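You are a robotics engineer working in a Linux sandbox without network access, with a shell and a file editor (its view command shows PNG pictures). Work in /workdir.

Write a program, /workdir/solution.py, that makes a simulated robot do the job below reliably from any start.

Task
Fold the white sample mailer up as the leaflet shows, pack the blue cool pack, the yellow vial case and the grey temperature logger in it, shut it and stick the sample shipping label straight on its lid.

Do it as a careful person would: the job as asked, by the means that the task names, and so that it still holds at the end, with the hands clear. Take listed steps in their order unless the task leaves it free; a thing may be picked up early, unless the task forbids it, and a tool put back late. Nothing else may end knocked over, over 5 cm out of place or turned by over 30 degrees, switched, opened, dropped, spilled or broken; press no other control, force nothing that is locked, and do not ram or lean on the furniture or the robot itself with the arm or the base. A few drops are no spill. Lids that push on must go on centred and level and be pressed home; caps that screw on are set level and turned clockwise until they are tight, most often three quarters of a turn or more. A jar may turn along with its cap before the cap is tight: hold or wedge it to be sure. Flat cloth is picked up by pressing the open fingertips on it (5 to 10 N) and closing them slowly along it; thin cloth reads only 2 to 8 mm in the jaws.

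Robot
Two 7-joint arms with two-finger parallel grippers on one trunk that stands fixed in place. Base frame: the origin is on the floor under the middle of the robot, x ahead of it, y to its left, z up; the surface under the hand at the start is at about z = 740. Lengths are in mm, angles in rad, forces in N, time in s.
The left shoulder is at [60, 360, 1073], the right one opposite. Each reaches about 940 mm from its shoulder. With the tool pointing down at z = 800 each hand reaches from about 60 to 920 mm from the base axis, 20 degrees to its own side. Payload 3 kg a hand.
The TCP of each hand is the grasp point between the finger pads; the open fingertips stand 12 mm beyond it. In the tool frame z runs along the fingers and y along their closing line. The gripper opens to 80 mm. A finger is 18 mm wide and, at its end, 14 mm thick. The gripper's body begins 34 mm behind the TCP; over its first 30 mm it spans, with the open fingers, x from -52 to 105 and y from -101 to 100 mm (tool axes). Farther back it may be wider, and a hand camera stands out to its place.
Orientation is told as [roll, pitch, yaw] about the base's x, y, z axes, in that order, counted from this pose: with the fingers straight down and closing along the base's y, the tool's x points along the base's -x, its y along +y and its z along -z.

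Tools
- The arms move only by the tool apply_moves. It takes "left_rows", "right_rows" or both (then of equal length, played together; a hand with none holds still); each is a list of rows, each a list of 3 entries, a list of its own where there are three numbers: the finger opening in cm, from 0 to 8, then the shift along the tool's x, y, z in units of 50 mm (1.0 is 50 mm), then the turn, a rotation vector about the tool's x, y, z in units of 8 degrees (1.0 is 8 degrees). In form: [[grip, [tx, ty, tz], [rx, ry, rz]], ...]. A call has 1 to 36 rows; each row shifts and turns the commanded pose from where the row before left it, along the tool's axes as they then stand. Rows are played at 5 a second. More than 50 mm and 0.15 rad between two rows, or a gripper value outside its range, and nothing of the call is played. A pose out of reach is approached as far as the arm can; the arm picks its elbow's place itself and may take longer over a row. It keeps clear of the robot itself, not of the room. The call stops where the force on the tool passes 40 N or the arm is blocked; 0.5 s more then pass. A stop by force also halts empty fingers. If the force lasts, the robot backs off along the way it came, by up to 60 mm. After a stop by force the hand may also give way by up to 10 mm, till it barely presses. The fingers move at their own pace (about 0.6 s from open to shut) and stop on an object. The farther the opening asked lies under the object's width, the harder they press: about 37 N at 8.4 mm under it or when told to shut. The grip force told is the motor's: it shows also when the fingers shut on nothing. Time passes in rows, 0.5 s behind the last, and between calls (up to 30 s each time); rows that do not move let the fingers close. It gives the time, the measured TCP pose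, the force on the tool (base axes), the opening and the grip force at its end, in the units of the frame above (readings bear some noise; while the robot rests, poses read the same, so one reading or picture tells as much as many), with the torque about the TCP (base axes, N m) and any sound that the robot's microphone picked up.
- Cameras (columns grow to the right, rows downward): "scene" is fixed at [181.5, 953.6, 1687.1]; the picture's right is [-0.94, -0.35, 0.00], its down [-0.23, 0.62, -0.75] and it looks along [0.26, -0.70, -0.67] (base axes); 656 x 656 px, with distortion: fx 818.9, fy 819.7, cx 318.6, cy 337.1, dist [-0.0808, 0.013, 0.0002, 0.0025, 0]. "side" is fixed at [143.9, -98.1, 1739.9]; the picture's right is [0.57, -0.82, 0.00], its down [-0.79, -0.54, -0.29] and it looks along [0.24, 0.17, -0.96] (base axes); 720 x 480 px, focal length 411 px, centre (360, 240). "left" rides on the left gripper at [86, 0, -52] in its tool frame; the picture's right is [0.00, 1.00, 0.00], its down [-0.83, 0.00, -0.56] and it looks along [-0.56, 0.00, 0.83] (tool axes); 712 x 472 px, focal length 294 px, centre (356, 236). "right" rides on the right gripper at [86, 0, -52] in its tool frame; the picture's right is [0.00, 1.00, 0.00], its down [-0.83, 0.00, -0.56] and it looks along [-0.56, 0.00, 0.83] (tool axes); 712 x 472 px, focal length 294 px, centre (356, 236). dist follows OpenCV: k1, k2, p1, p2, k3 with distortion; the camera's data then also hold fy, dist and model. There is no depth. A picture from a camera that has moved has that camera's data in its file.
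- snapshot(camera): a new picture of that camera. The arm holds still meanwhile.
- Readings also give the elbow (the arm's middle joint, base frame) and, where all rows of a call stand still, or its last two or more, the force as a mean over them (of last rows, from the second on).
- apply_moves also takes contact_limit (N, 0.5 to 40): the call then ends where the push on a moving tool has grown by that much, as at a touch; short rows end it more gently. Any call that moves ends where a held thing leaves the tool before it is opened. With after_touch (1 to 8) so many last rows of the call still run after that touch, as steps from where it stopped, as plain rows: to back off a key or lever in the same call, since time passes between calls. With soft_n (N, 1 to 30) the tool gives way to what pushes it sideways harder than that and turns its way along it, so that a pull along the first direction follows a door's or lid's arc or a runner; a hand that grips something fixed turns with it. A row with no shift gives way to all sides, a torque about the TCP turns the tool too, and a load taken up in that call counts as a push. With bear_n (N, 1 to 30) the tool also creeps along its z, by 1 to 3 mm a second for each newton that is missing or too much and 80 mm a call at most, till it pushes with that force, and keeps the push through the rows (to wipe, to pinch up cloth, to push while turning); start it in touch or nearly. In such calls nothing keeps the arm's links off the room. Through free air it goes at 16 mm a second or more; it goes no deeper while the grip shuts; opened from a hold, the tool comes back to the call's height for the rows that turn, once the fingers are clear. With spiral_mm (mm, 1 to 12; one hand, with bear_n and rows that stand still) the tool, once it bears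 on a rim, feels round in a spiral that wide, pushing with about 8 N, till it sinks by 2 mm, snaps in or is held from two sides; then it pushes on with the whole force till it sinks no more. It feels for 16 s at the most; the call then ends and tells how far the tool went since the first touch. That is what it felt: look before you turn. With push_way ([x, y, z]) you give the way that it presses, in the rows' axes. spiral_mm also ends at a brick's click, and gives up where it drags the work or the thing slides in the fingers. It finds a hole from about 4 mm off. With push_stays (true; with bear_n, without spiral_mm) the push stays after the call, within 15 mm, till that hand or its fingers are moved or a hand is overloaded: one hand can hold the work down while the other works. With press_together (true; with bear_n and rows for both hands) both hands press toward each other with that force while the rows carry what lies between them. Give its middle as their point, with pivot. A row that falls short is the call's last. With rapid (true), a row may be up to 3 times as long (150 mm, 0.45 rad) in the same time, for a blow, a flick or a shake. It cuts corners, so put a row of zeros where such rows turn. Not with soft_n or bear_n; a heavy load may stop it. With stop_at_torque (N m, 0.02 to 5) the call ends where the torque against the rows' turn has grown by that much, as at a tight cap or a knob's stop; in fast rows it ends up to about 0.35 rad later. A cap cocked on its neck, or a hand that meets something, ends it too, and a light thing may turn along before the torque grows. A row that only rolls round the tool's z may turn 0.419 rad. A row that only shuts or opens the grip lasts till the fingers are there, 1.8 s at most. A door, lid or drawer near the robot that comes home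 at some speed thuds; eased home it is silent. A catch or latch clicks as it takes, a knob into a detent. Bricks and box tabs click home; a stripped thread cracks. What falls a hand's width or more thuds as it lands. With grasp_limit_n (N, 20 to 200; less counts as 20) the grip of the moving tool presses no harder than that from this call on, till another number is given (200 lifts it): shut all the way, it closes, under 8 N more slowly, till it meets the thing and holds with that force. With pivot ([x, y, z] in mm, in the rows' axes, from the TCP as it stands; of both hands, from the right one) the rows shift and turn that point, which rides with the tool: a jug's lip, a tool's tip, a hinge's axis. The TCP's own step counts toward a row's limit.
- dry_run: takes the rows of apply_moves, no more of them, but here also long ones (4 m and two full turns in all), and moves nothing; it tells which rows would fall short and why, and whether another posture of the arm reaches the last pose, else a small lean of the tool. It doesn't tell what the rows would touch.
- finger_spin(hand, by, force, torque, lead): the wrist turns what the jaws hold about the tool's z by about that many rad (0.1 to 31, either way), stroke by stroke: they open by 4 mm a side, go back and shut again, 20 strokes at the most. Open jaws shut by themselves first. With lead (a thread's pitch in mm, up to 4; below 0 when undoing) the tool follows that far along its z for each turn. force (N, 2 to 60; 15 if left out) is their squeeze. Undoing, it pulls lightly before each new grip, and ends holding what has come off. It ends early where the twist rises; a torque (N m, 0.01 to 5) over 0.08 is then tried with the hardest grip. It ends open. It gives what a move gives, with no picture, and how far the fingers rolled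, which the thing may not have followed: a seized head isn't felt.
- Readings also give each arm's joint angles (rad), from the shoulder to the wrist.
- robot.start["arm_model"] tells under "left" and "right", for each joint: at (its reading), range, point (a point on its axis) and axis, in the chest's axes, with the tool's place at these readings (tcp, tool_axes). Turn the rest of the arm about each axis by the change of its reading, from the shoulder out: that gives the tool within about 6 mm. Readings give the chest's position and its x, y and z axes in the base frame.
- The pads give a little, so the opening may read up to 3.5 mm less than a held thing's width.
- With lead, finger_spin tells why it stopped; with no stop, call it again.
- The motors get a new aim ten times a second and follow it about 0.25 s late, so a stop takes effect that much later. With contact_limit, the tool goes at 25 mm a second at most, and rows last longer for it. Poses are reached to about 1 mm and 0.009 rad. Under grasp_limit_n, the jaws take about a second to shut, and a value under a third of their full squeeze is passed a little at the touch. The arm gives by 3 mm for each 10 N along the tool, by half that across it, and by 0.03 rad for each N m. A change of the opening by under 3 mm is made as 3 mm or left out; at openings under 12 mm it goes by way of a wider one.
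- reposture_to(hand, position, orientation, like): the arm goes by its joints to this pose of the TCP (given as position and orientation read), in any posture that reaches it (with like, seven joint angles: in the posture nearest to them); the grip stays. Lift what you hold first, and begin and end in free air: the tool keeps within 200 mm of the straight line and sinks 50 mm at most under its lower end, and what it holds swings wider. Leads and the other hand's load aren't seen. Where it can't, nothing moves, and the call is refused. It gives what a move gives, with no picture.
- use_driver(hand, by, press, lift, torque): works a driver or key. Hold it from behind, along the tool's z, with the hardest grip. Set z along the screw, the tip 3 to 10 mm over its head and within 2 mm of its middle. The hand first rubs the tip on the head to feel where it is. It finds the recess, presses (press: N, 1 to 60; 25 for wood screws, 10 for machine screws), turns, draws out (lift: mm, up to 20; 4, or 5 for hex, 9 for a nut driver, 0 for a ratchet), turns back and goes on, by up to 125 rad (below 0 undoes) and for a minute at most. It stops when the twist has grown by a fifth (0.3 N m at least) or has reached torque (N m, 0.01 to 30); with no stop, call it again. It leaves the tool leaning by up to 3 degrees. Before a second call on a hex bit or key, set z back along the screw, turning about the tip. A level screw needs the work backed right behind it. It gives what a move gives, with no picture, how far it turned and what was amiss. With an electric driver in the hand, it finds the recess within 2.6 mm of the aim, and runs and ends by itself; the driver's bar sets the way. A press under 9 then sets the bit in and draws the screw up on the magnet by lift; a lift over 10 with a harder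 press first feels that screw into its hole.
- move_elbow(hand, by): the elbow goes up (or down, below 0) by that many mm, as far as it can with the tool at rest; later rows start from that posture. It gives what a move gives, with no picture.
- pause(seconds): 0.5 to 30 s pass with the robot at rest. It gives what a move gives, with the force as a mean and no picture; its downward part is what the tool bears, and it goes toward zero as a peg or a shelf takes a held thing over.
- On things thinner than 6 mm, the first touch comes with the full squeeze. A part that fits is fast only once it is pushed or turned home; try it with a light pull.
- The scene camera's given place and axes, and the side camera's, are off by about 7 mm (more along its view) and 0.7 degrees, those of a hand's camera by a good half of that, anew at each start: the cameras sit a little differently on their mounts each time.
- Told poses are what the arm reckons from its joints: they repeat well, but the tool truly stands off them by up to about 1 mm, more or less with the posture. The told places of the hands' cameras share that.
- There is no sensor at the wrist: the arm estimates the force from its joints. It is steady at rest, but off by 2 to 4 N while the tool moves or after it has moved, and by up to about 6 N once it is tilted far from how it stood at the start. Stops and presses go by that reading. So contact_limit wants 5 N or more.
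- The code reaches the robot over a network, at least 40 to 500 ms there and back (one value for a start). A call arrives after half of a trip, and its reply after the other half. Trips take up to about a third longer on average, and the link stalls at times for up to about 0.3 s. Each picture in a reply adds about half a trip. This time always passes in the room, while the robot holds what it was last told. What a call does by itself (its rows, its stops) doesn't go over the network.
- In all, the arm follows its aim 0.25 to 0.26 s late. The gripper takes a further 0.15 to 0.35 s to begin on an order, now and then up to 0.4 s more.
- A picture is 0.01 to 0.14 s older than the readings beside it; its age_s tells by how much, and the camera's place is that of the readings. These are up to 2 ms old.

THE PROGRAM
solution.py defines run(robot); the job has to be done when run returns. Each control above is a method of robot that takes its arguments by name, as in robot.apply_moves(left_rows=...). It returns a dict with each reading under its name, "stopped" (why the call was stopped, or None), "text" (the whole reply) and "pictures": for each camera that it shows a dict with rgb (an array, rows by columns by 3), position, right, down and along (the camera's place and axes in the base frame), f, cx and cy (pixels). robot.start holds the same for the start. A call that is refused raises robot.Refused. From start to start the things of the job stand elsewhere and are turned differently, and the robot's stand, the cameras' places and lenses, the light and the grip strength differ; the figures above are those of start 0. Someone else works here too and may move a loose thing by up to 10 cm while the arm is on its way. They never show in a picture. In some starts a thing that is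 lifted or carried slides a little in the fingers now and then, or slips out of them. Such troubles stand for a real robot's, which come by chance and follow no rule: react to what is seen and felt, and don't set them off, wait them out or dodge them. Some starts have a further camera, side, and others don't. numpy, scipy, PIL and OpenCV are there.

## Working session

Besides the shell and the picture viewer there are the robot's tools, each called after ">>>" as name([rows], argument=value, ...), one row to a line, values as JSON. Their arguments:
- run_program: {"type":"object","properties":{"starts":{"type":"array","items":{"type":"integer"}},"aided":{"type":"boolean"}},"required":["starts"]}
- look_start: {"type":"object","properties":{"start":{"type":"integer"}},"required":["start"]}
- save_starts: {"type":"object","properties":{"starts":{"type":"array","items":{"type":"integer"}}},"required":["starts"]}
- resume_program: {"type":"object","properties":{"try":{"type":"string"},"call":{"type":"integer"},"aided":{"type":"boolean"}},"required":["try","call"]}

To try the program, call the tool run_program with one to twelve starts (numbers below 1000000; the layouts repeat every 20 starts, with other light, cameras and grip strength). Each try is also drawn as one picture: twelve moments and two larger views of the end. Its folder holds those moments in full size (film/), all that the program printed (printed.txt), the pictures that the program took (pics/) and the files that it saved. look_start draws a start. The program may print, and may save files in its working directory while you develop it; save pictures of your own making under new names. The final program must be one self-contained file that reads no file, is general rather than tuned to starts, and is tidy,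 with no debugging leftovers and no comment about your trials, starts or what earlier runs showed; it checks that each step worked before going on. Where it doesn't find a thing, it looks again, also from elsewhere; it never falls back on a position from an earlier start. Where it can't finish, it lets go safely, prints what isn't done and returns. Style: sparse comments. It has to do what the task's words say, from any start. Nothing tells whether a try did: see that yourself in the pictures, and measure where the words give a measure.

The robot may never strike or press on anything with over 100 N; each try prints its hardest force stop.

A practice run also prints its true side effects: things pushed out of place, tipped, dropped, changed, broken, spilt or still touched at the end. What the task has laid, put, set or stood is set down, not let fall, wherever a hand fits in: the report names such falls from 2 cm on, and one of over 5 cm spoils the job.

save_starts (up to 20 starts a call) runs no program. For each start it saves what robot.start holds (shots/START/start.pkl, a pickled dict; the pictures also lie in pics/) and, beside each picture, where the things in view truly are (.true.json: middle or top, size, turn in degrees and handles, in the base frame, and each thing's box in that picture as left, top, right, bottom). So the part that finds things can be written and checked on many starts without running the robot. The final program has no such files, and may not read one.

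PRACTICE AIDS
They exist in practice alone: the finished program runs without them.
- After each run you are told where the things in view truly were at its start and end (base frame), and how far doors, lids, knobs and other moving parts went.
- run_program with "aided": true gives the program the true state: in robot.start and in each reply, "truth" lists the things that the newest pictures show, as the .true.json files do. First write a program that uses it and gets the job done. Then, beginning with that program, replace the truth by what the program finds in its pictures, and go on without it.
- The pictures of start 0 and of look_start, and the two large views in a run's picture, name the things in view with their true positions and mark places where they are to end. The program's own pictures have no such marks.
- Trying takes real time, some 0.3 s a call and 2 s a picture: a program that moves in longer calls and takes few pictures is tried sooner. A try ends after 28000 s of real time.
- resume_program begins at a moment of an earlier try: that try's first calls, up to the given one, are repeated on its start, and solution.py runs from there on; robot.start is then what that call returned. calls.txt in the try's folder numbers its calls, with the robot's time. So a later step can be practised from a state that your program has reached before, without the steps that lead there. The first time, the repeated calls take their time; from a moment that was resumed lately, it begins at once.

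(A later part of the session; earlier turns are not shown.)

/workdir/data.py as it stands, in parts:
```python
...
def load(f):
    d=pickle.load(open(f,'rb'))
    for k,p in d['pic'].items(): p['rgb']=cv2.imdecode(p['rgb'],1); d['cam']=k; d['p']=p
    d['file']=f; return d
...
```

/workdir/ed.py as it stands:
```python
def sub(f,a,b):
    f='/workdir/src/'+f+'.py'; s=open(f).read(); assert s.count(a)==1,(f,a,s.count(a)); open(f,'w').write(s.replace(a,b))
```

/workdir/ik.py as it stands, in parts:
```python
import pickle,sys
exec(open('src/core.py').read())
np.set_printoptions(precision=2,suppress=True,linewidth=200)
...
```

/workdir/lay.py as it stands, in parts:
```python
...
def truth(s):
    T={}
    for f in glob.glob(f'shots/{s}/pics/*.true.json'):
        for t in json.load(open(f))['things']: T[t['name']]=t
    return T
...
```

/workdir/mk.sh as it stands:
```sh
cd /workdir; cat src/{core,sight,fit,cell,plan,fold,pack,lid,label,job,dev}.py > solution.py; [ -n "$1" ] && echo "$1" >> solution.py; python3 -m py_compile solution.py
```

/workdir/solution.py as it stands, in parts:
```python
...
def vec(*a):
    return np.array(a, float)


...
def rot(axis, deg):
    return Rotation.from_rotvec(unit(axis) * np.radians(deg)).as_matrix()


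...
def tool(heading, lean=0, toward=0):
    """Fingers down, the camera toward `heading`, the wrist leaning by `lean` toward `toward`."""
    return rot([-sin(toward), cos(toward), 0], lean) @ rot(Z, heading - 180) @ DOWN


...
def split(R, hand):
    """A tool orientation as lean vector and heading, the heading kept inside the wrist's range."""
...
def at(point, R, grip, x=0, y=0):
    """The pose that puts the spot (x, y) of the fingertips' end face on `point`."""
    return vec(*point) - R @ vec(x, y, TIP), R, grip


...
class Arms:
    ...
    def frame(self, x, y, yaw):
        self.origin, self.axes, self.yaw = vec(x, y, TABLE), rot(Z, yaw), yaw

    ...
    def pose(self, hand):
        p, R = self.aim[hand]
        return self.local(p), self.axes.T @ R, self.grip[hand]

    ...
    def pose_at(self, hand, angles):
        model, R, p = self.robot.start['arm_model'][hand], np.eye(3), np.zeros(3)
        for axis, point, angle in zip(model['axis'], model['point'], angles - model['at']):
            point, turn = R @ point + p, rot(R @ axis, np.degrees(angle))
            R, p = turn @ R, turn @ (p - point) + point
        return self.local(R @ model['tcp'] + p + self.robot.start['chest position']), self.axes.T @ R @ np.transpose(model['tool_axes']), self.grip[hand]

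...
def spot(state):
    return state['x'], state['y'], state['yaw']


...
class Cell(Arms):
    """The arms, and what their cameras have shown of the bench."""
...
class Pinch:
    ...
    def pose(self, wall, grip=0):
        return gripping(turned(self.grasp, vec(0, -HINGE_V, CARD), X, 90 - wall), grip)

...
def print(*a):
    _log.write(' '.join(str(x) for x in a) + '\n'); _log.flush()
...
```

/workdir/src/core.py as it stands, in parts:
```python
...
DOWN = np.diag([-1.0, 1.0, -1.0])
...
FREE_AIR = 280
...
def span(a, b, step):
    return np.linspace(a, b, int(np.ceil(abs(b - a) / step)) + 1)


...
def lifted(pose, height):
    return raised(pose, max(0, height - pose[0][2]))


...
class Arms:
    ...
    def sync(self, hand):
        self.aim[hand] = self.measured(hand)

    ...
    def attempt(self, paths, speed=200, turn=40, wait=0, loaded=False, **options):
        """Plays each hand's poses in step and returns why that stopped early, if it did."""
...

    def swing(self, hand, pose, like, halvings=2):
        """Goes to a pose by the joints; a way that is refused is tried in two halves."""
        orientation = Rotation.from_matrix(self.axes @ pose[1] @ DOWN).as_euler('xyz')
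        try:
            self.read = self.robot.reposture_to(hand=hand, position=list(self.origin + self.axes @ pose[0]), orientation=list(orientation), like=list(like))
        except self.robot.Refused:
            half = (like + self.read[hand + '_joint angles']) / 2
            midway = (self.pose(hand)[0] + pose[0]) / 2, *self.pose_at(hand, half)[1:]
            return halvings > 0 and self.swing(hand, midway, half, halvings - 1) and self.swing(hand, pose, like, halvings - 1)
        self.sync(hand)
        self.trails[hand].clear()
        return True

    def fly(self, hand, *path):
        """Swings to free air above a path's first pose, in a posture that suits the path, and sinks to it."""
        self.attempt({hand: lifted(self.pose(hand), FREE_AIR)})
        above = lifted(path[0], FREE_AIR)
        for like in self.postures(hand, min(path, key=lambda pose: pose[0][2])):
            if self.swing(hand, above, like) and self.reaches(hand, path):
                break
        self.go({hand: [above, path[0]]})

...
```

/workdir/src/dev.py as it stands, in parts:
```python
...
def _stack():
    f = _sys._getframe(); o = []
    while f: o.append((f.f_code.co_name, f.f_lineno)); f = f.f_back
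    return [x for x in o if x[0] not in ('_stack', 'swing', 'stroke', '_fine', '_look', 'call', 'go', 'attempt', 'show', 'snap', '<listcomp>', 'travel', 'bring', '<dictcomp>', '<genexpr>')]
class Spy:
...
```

```bash
cd /workdir; bash mk.sh; cat > k5.py <<'E'
import sys,time,pickle
from lay import truth
exec(open('solution.py').read().split('# ---- development only')[0])
np.set_printoptions(precision=1,suppress=True,linewidth=200)
edges=[300,450,350,450,400,300,400,250,400,400,300,350,250,350,300,400,400,300,400,350]
tp=lambda t: dict(x=t['centre'][0],y=t['centre'][1],yaw=t['yaw'])
class R0: start=pickle.load(open('shots/3/start.pkl','rb'))
low,high=np.transpose(R0.start['arm_model']['right']['range'])
rng=np.random.default_rng(0)
def elbow(c,q,h='right'):
    model,R,p=R0.start['arm_model'][h],np.eye(3),np.zeros(3)
    for k,(axis,point,angle) in enumerate(zip(model['axis'],model['point'],q-model['at'])):
        point,turn=R@point+p,rot(R@axis,np.degrees(angle))
        if k==3: return point
        R,p=turn@R,turn@(p-point)+point
def sols(c,pose,ey):
    def err(q):
        p,R,_=c.pose_at('right',q); return np.r_[(p-pose[0])/10,10*(R-pose[1]).ravel(),(elbow(c,q)[1]+360-ey)/30,0.02*q[2]]
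    out=[]
    for f in (-2.3,-0.8,0.8,2.3):
      for r in (-2.5,-0.5,1.3):
        for b in (-0.3,0.4):
          fit=least_squares(err,(0.5,0.2,0,2.4,f,b,r),bounds=(low,high),max_nfev=40)
          if np.abs(fit.fun[:13]).max()<0.3 and all(np.abs(fit.x[3:]-q[3:]).max()>0.3 for q in out): out.append(fit.x)
    return out
if __name__=='__main__':
  for s in eval(sys.argv[1]):
    T=truth(s); c=Cell(R0); c.feeder=tp(T['sample shipping label']); c.frame(*spot(c.feeder))
    print('--',s,vec(*spot(c.feeder)))
    for z in (76,270):
      for ey in (-120,-40,40,120,200):
        print(z,ey,*sols(c,at((0,-23 if z<100 else -55,z),tool(0,44,-90),0),ey))
E
time python3 k5.py "(5,12,14)"
```

```text
-- 5 [ 504. -383.  -67.]
76 -120 [-1.2  0.4  1.   2.6  2.5  0.3  1.5]
76 -40 [-0.5  0.2  0.4  2.7  2.4  0.5  1.8]
76 40 [ 0.7  0.2 -0.8  2.7  2.3  0.6  2.1]
76 120
76 200
270 -120 [ 0.6 -0.4 -1.1  2.6 -2.5 -0.3  0. ] [ 0.4 -0.7 -0.7  3.   0.4  0.1 -2.6]
270 -40 [-0.1 -0.2 -0.5  2.7 -1.9 -0.6 -0.6] [ 0.2 -0.6 -0.3  3.   1.1  0.2 -3.1]
270 40 [-0.3 -0.6  0.2  2.9  1.4  0.4 -3.3]
270 120 [-0.7 -0.7  0.5  2.9  1.5  0.7 -3.3]
270 200 [-1.  -0.9  0.8  2.9  1.6  0.9 -3.3]
-- 12 [ 507. -257.  -81.]
76 -120 [-1.1  0.5  1.1  2.7 -2.8  0.5  0.8]
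76 -40 [-0.7  0.3  0.8  2.6 -2.9  0.5  1.2]
76 40
76 120
76 200
270 -120 [ 0.7 -0.6 -0.7  2.9 -1.7  0.2 -0.1] [ 1.3 -0.5 -0.6  2.9  1.4 -0.6 -2.8]
270 -40 [ 0.2 -0.5 -0.3  2.8 -1.8 -0.   0.1] [ 0.7 -0.4 -0.1  2.9  1.3 -0.4 -2.6]
270 40 [-0.3 -0.5  0.2  3.  -1.1 -0.3 -0.5] [ 0.  -0.4  0.5  2.8  2.  -0.1 -3.1] [-0.  -0.4  0.4  2.6  2.9 -0.1  2.1]
270 120 [-0.8 -0.6  0.7  2.9 -1.4 -0.5 -0.2] [-0.4 -0.7  0.9  2.9  1.7  0.2 -2.7]
270 200 [-0.6 -1.   1.2  2.9  1.8  0.5 -2.6]
-- 14 [ 602. -366.  -66.]
76 -120 [-0.7  0.6  0.4  2.6 -0.6 -0.6 -1.8] [-0.9  0.5  0.8  2.3  2.5  0.2  1.5]
76 -40 [-0.3  0.4  0.3  2.4  2.3  0.3  1.9]
76 40 [ 0.3  0.4 -0.4  2.4  2.3  0.5  2.1]
76 120
76 200 [ 1.2  0.8 -1.2  2.5  2.3  1.  -3.6]
270 -120 [ 1.3 -0.3 -1.7  2.3 -2.3 -0.3  0. ] [ 0.9 -0.5 -1.   2.7  0.7 -0.  -2.8]
270 -40 [-0.4  0.  -0.   2.4 -1.8 -0.6 -0.5] [ 0.5 -0.3 -0.5  2.6  1.3  0.2 -3.3]
270 40 [-0.5 -0.3  0.5  2.6  1.5  0.4 -3.3]
270 120 [-1.1 -0.5  1.   2.6  1.6  0.7 -3.3]
270 200 [-1.3 -0.7  1.2  2.6  1.7  0.9 -3.3]
real	0m24.848s
user	0m24.512s
sys	0m0.110s
```

```bash
cd /workdir; cat x1.py; cat src/fold.py src/lid.py
```

```text
def job():
    def act(cell):
        cell.robot.step='label'
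        try:
            peel_label(cell); print('Q',vec(*cell.read['right_joint angles']))
            cell.box.update(zip(PLACE,cell.home))
            inspect_label(cell); print('Q',vec(*cell.read['right_joint angles']))
        except Trouble as e: print('TROUBLE',e)
        raise SystemExit
    yield Step('surveying the bench', survey, lambda cell: cell.home is not None)
    yield Step('label', act, lambda cell: False)


FRONT_RAISED, EAR_REST, TRUNK = 35, 68, 144


def hold_down(cell, hand, place, R, grip, newtons):
    cell.go({hand: [foot((*place, z), R, grip) for z in (70, 9)]}, 120)
    cell.go({hand: foot((*place, 1), R, grip)}, 10)
    cell.holder = hand
    cell.press(hand, newtons)


def wall_top(hand, out, z, grip, skew=0):
    """Fingers lying from the side over the top of that side's wall or ears."""
    return at((SIDE[hand] * (EAR_U + out), 0, z), sided(hand, 180 + skew, 80, skew), grip, x=-9)


class Pinch:
    """One hand's hold on the front wall."""

    def __init__(self, cell, hand, u=58, lean=27, newtons=25):
        self.cell, self.hand, self.rest = cell, hand, cell.box['front']
        cell.holder = hand
        self.grasp = vec(SIDE[hand] * u, -HINGE_V, 48), sided(hand, 0, lean, 0), 0
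        around = self.pose(self.rest, 40)
        cell.fly(hand, moved(around, 0, -10, 90), around)
        cell.glance(hand)
        cell.go({hand: [raised(around, 35), around]}, 100)
        cell.go({hand: self.pose(self.rest)}, wait=3, grasp_limit_n=newtons)
        if cell.opening(hand) < 1.2:
            raise Trouble('the fingers missed the front wall')

    def pose(self, wall, grip=0):
        return gripping(turned(self.grasp, vec(0, -HINGE_V, CARD), X, 90 - wall), grip)

    def steady(self):
        self.cell.go({self.hand: [self.grasp, raised(self.grasp, -4)]}, 10, 15)

    def release(self):
        around = self.pose(self.rest, 30)
        self.cell.go({self.hand: self.pose(self.rest)}, 20, 15)
        self.cell.go({self.hand: around}, wait=3)
        self.cell.go({self.hand: [raised(around, 32), moved(around, 0, -10, 100)]})
        self.cell.holder = None


def aside(hand, heading=0):
    return at((SIDE[hand] * 280, -20, 210), sided(hand, heading), 80)


def fold_front(cell):
    """Scoops up the front wall, which hangs over the bench's edge, with the fingers as flat as the trunk allows."""
    def under(v, z):
        return at((44, v, z), tool(90, 15, -90), 0, x=9)

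    def pushing(a):
        rim = vec(44, -HINGE_V - 57 * cos(a) - CARD * sin(a), CARD + 57 * sin(a) - CARD * cos(a))
        lean = min(np.interp(a, (75, 139), (42, 46)), np.degrees(np.arcsin(min(1, (cell.origin[0] + rim[1] - TRUNK) / 222))))
        slope, depth = max(a, 90 - lean), np.interp(a, (90, 139), (22, 14))
        return at(rim + depth * vec(0, cos(slope), -sin(slope)), tool(90, lean, -90), 0, x=9)

    cell.go({'right': at((120, -50, 170), tool(90), 0), 'left': at((-170, 30, 170), tool(90), 0)})
    cell.glance('left')
    cell.go({'right': [at((60, -110, 70), tool(90), 0), under(-121, 30)]}, 100)
    if cell.box['front'] < FRONT_RAISED:
        cell.go({'right': [under(-121, 10), under(-116, -14), under(-112, -27), raised(pushing(0), -8)]}, 100)
        hold_down(cell, 'left', (0, -24), tool(90, 24, 90), 0, 17)
        cell.go({'right': [pushing(a) for a in (*span(0, 66, 11), 45, 25)]}, 25)
        cell.ease('left')
    else:
        cell.go({'right': moved(pushing(25), 0, -12, 0)}, 100)
    hold_down(cell, 'left', (0, 10), tool(90, 22, 90), 0, 18)
    cell.go({'right': [pushing(a) for a in span(25, 139, 12)]}, 25)
    cell.robot.pause(seconds=9)
    cell.go({'right': [pushing(a) for a in (115, 95, 65)] + [at((60, -95, 75), tool(90), 0), at((120, -70, 110), tool(90), 0)]}, 60)
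    cell.ease('left')


def lift_back(cell):
    """Breaks the back crease by lifting the base while the back wall is held flat."""
    R, place = tool(90, 23, 108), (-100, 97)
    cell.go({'left': [at((-170, 60, 170), tool(90), 0), foot((*place, 70), R, 0)]})
    pinch = Pinch(cell, 'right', 66)
    hold_down(cell, 'left', place, R, 0, 16)

    def swung(*angles):
        return [moved(pinch.pose(pinch.rest + 0.7 * a), 0, 113 * (1 - cos(a)), 113 * sin(a)) for a in angles]

    cell.go({'right': swung(10, 20, 30, 40, 50, 60, 70, 78, 86)}, 50)
    cell.robot.pause(seconds=9)
    cell.go({'right': swung(72, 60, 46)}, 50)
    held = cell.pose('left')
    cell.go({'left': [raised(held, 27), moved(held, -60, 10, 87), moved(held, -190, -20, 157)]}, 100)
    cell.holder = 'right'
    cell.go({'right': swung(34, 22, 10, 0)}, 50)
    pinch.release()


def fold_back(cell):
    lean, u, start = 72, 101, cell.box['back'] - 5

    def pushing(a, out=0):
        r = np.interp(a, (35, 90), (132, 118))
        point = vec(-u - out, HINGE_V + r * cos(a), CARD + r * sin(a))
        return against(point, vec(0, sin(a), -cos(a)), tool(0, lean, 180), overlap=(131 - u) / sin(lean))

    cell.go({'left': at((-260, 60, 220), tool(-90), 0), 'right': foot((168, 0, 130), tool(0, 24, 0), 76)})
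    cell.glance('right')
    hold_down(cell, 'right', (168, 0), tool(0, 24, 0), 76, 17)
    cell.go({'left': [raised(pushing(start, 50), 110), pushing(start, 35), pushing(start)]}, 150)
    cell.go({'left': [pushing(a) for a in span(start, 142, 14)[1:]]}, 50)
    cell.robot.pause(seconds=9)
    cell.go({'left': [pushing(a) for a in (120, 100, 80)] + [pushing(80, 50)]}, 80)
    cell.go({'left': at((-250, 20, 200), tool(-90), 40)})
    cell.ease('right')


def carry(cell, goal):
    """Draws the mailer over the bench by its front wall."""
    cell.go({'left': aside('left')})
    pinch = Pinch(cell, 'right')
    cell.go({'right': raised(pinch.pose(pinch.rest), 2)}, 10)
    cell.frame(*goal)
    cell.box.update(zip(PLACE, goal))
    cell.go({'right': raised(pinch.pose(pinch.rest), 2)}, 60, 15)
    pinch.release()


def fold_ears(cell, hand):
    s = SIDE[hand]

    def back(a):
        turn, grip = np.clip(a, 0, 90), np.interp(a, (-15, 15), (56, 80))
        R = sided(hand, -turn, np.interp(a, (35, 90), (25, 12)), -turn + np.interp(a, (60, 105), (0, 40)))
        point = vec(s * EAR_U, HINGE_V + 4, np.interp(a, (40, 90), (16, 28))) + np.interp(a, (40, 90), (44, 38)) * vec(s * cos(a), -sin(a), 0)
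        return against(point, vec(s * sin(a), cos(a), 0), R, grip, finger=-vec(s * sin(turn), cos(turn), 0))

    def front(a):
        point = vec(s * (EAR_U + 37 * cos(a)), 37 * sin(a) - HINGE_V, 28)
        return against(point, vec(s * sin(a), -cos(a), 0), sided(hand, 0, 15, 0), 80, finger=Y)

    cell.go({hand: aside(hand)})
    pinch = Pinch(cell, OTHER[hand])
    pinch.steady()
    if cell.box[hand + ' back ear'] < EAR_REST:
        cell.go({hand: [moved(back(-15), s * 40, 0, 110), moved(back(-15), s * 35, 0, 0), back(-15)]}, 120)
        cell.stroke({hand: [back(a) for a in range(0, 151, 15)]}, 40)
        cell.robot.pause(seconds=9)
        cell.go({hand: [back(a) for a in (130, 110, 90)] + [raised(back(80), 10), moved(back(80), s * 5, -30, 60)]}, 60)
    if cell.box[hand + ' front ear'] < EAR_REST:
        cell.go({hand: [raised(front(-15), 70), front(-15)]}, 120)
        cell.stroke({hand: [front(a) for a in (*range(0, 136, 15), 145)]}, 40)
        cell.robot.pause(seconds=9)
        cell.go({hand: [front(a) for a in (125, 105, 85, 65)] + [raised(front(65), 110)]}, 80)
    cell.go({hand: aside(hand)})
    pinch.release()


def crease_side(cell, hand):
    """Breaks a side's crease by tipping the mailer over it, so that a finger gets under that wall."""
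    s, holder = SIDE[hand], OTHER[hand]
    cell.go({hand: at((s * 380, -20, 260), tool(-90), 80)})
    pinch = Pinch(cell, holder, newtons=36)

    def tipped(*angles):
        return [turned(pinch.grasp, vec(s * HINGE_U, 0, CARD), s * Y, a, (-s * 0.8 * a, 0, min(a, 2))) for a in angles]

    cell.go({holder: tipped(0, 10, 20, 30, 40, 50, 60)}, 60, 25)
    cell.robot.pause(seconds=4)
    cell.go({holder: tipped(45, 30, 15, 0)}, 60, 25)
    pinch.release()


def hold_ears(cell, hand):
    """Presses one side's ears level, which stands the front and back walls upright."""
    cell.go({hand: [wall_top(hand, 90, 150, 80), wall_top(hand, 15, 80, 80, -6)]})
    cell.sync(hand)
    cell.go({hand: [wall_top(hand, -9, z, 80, -6) for z in (70, 56)]}, 20)
    cell.go({hand: [wall_top(hand, -9, z, gap, -6) for z, gap in zip(span(55, 50, 0.6), span(76, 44, 3.6))]}, 6)
    cell.bear(hand, 14)


def roll_side(cell, hand):
    """Raises a side wall, rolls it over the ears and squeezes it till its tabs click into the base."""
    s, holder, R = SIDE[hand], OTHER[hand], tool(-90)

    def raising(a, out=0):
        lean = min(np.degrees(np.arcsin(1.21 * sin(min(a, 45)) - 0.22)), np.interp(a, (55, 90), (25, 0)))
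        u, z = HINGE_U + 121 * cos(a) + 8.5 * cos(lean) - 12 * sin(lean) + out, 121 * sin(a) - 8.5 * sin(lean) - 12 * cos(lean)
        return at((s * u, -8, z), sided(hand, -90, lean, 0), 80, y=-47 * np.sign(R[0, 1]) * s)

    def rolling(a):
        root = vec(s * (HINGE_U - 6.9 * sin(a / 2)), -8, 59.5 + 6.9 * cos(a / 2))
        return against(root + 40 * vec(-s * sin(a), 0, cos(a)), vec(s * cos(a), 0, sin(a)), R, 80, finger=-s * X)

    def astride(gap, z, grip=None):
        return vec(s * (96.5 - gap / 2), -8, z), R, gap if grip is None else grip

    cell.go({hand: aside(hand, -90)})
    pinch = Pinch(cell, holder) if holder in cell.locked else None
    pinch.steady() if pinch else hold_ears(cell, holder)
    first = min(cell.box[hand + ' wall'], 50) - 2
    cell.go({hand: moved(raising(first, 12), s * 20, 0, 90)})
    cell.sync(hand)
    cell.go({hand: raising(first, 12)})
    cell.go({hand: [raising(a) for a in span(first, 90, 12)]}, 50)
    cell.go({hand: [rolling(a) for a in (*range(0, 136, 15), 145)]}, 40)
    (u, _, z), before = cell.pose(hand)[0], cell.clicks
    cell.go({hand: [(vec(u + s * (gap / 2 - 40), -8, z), R, gap) for gap in span(80, 136.5 - s * u, 5)]}, 12)
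    for k in range(3):
        for squeeze in ((36, 30), (24, 32), (10, 34, 0), (10, 27, 0), (10, 21, 0), (10, 21, 18), (10, 16, 18))[2 * (k > 0):]:
            cell.attempt({hand: astride(*squeeze)}, 8, wait=4, grasp_limit_n=200)
        if cell.clicks > before:
            cell.locked.add(hand)
            break
    cell.go({hand: astride(10, 34, 30)}, 15, wait=3)
    cell.go({hand: [astride(10, 99, 30), aside(hand, -90)]})
    if pinch:
        pinch.release()
    else:
        cell.ease(holder)
        cell.go({holder: wall_top(holder, 90, 150, 44)})


LID_HINGE = vec(0, HINGE_V, 59.5)


def astride_lid(hand, gap, grip=None):
    """Fingers from the side, the rear one flat behind the upright lid."""
    return at((SIDE[hand] * 56, HINGE_V + 2.5 - gap / 2, 104), sided(hand, 180, 78, 0), gap if grip is None else grip)


def bend_wing(cell, hand):
    """Sweeps a wing in against the lid and leaves the fingers astride both. Returns the other hand's pinch."""
    s, R = SIDE[hand], astride_lid(hand, 80)[1]

    def pushing(a):
        point = vec(s * 82, HINGE_V, 104) + np.interp(a, (45, 110), (36, 32)) * vec(s * cos(a), -sin(a), 0)
        return against(point, vec(s * sin(a), cos(a), 0), R, 80, finger=-Y)

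    cell.go({hand: aside(hand, -90)})
    pinch = Pinch(cell, OTHER[hand], 23, 5)
    pinch.steady()
    cell.go({hand: moved(pushing(-25), s * 45, 0, 130)})
    cell.sync(hand)
    cell.go({hand: [moved(pushing(-25), s * 40, 0, 0), pushing(-25)]}, 150)
    cell.go({hand: [pushing(a) for a in (-10, *range(0, 136, 15), 145)]}, 40)
    gap = HINGE_V + 42.5 - cell.pose(hand)[0][1]
    cell.go({hand: [moved(astride_lid(hand, k), 0, k - gap, 0) for k in span(80, gap, 8)]}, 25)
    return pinch


def leave_wing(cell, hand):
    pose = moved(astride_lid(hand, 70), 0, 4, 0)
    cell.go({hand: pose}, 35)
    cell.go({hand: [moved(pose, SIDE[hand] * 50, 0, 0), moved(pose, SIDE[hand] * 120, 0, 30)]}, 60)


def fold_right_wing(cell):
    pinch = bend_wing(cell, 'right')
    cell.go({'right': astride_lid('right', 14)}, 10)
    cell.robot.pause(seconds=8)
    leave_wing(cell, 'right')
    pinch.release()


def fold_left_wing_and_tuck(cell):
    """The left hand folds its wing, and holds the lid by it while the right hand folds the tuck flap."""
    def pushing(a):
        return against(vec(30, HINGE_V - 35 * sin(a), 169.5 + 35 * cos(a)), vec(0, cos(a), sin(a)), tool(0), 80, finger=-Y)

    bend_wing(cell, 'left').release()
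    cell.go({'right': [moved(pushing(-20), 60, -120, 60), raised(pushing(-20), 50), pushing(-20), pushing(-5)]})
    cell.attempt({'left': astride_lid('left', 7, 0)}, 15, wait=1, grasp_limit_n=25)
    cell.go({'right': [pushing(a) for a in (15, 30, 45, 60, 75, 90, 105, 115)]}, 50)
    cell.go({'left': astride_lid('left', 20), 'right': [raised(pushing(115), 25), raised(pushing(115), 90)]}, 80)
    leave_wing(cell, 'left')
    cell.go({'right': at((150, -60, 260), tool(0), 80)})


def shut_lid(cell):
    """Tips the lid forward, squeezes its flap under it to pass behind the front wall, and presses it home."""
    def axes(a):
        return vec(0, -sin(a), cos(a)), vec(0, cos(a), sin(a))

    def pushing(a, gap, r, lean=0):
        (up, out), R = axes(a), tool(0, lean, -90)
        return at(LID_HINGE + r * up + CARD * out, R, gap, y=np.sign(R[1, 1]) * gap / 2)

    def tucking(a, tuck, reach, lean=25):
        (up, out), (down, ahead), R = axes(a), axes(a + tuck), tool(0, lean, -90)
        front = 110 * up + reach * down + CARD * ahead
        gap = (CARD - front @ out) / (axes(lean)[1] @ out)
        return at(LID_HINGE + front, R, gap, y=-np.sign(R[1, 1]) * gap / 2)

    start = cell.box['lid'] + cell.box['back'] - 90
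    cell.go({'left': [wall_top('left', 90, 150, 60), wall_top('left', 0, 72, 60)], 'right': at((150, -60, 260), tool(0), 80)})
    cell.go({'left': wall_top('left', 0, 60, 60)}, 12)
    cell.bear('left', 16)
    cell.go({'right': raised(pushing(start - 8, 80, 97), 80)})
    cell.sync('right')
    cell.go({'right': pushing(start - 8, 80, 97)}, 100)
    cell.go({'right': [pushing(a, 80, 97) for a in span(start, 56, 12)]}, 40)
    cell.go({'right': [pushing(56, gap, 97) for gap in (70, 60, 50, 44)]}, 25)
    for stage in ((56, 65, 34, 0), (56, 80, 34, 8), (56, 95, 34, 16), (57, 116, 34), (62, 117, 33), (67, 113, 31), (72, 105, 27)):
        cell.attempt({'right': tucking(*stage)}, 20)
    cell.attempt({'right': pushing(73, 70, 85, 25)}, 30)
    for stage in ((78, 70, 88, 16), (84, 70, 90, 10), (90, 70, 92, 10), (92, 70, 94, 10)):
        cell.attempt({'right': pushing(*stage)}, 15)
    cell.attempt({'right': raised(pushing(90, 70, 96, 10), -7)}, 10)
    cell.robot.pause(seconds=9)
    cell.ease('right', 30)
    cell.ease('left')
    cell.go({'left': wall_top('left', 90, 150, 60), 'right': raised(cell.pose('right'), 100)}, 100)
```

```bash
cd /workdir; python3 - <<'E'
from ed import sub
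s=open('src/core.py').read()
i,j=s.index('    def swing('),s.index('    def fly(')
s=s[:i]+'''    def repose(self, hand, pose, like):
        orientation = Rotation.from_matrix(self.axes @ pose[1] @ DOWN).as_euler('xyz')
        try:
            self.read = self.robot.reposture_to(hand=hand, position=list(self.origin + self.axes @ pose[0]), orientation=list(orientation), like=list(like))
        except self.robot.Refused:
            return False
        self.sync(hand)
        self.trails[hand].clear()
        return True

    def swing(self, hand, pose, like):
        """Goes to a pose by the joints; while that is refused, in short stages with the wrist well bent."""
        for _ in range(7):
            if self.repose(hand, pose, like):
                return True
            now = vec(*self.read[hand + '_joint angles'])
            stage = now + (now[5] > 0.4) * (like - now) / max(1, np.abs(like - now).max() / 1.2)
            stage[5] = max(stage[5], 0.75)
            way = [lifted(self.pose_at(hand, now + (stage - now) * t), FREE_AIR) for t in span(0, 1, 0.1)]
            if not self.repose(hand, way[-1], stage):
                self.attempt({hand: way})
        return False

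'''+s[j:]
open('src/core.py','w').write(s)
sub('dev',"('_stack', 'swing',","('_stack', 'swing', 'repose',")
E
bash mk.sh "$(cat x1.py)"
```

```text
(no output)
```

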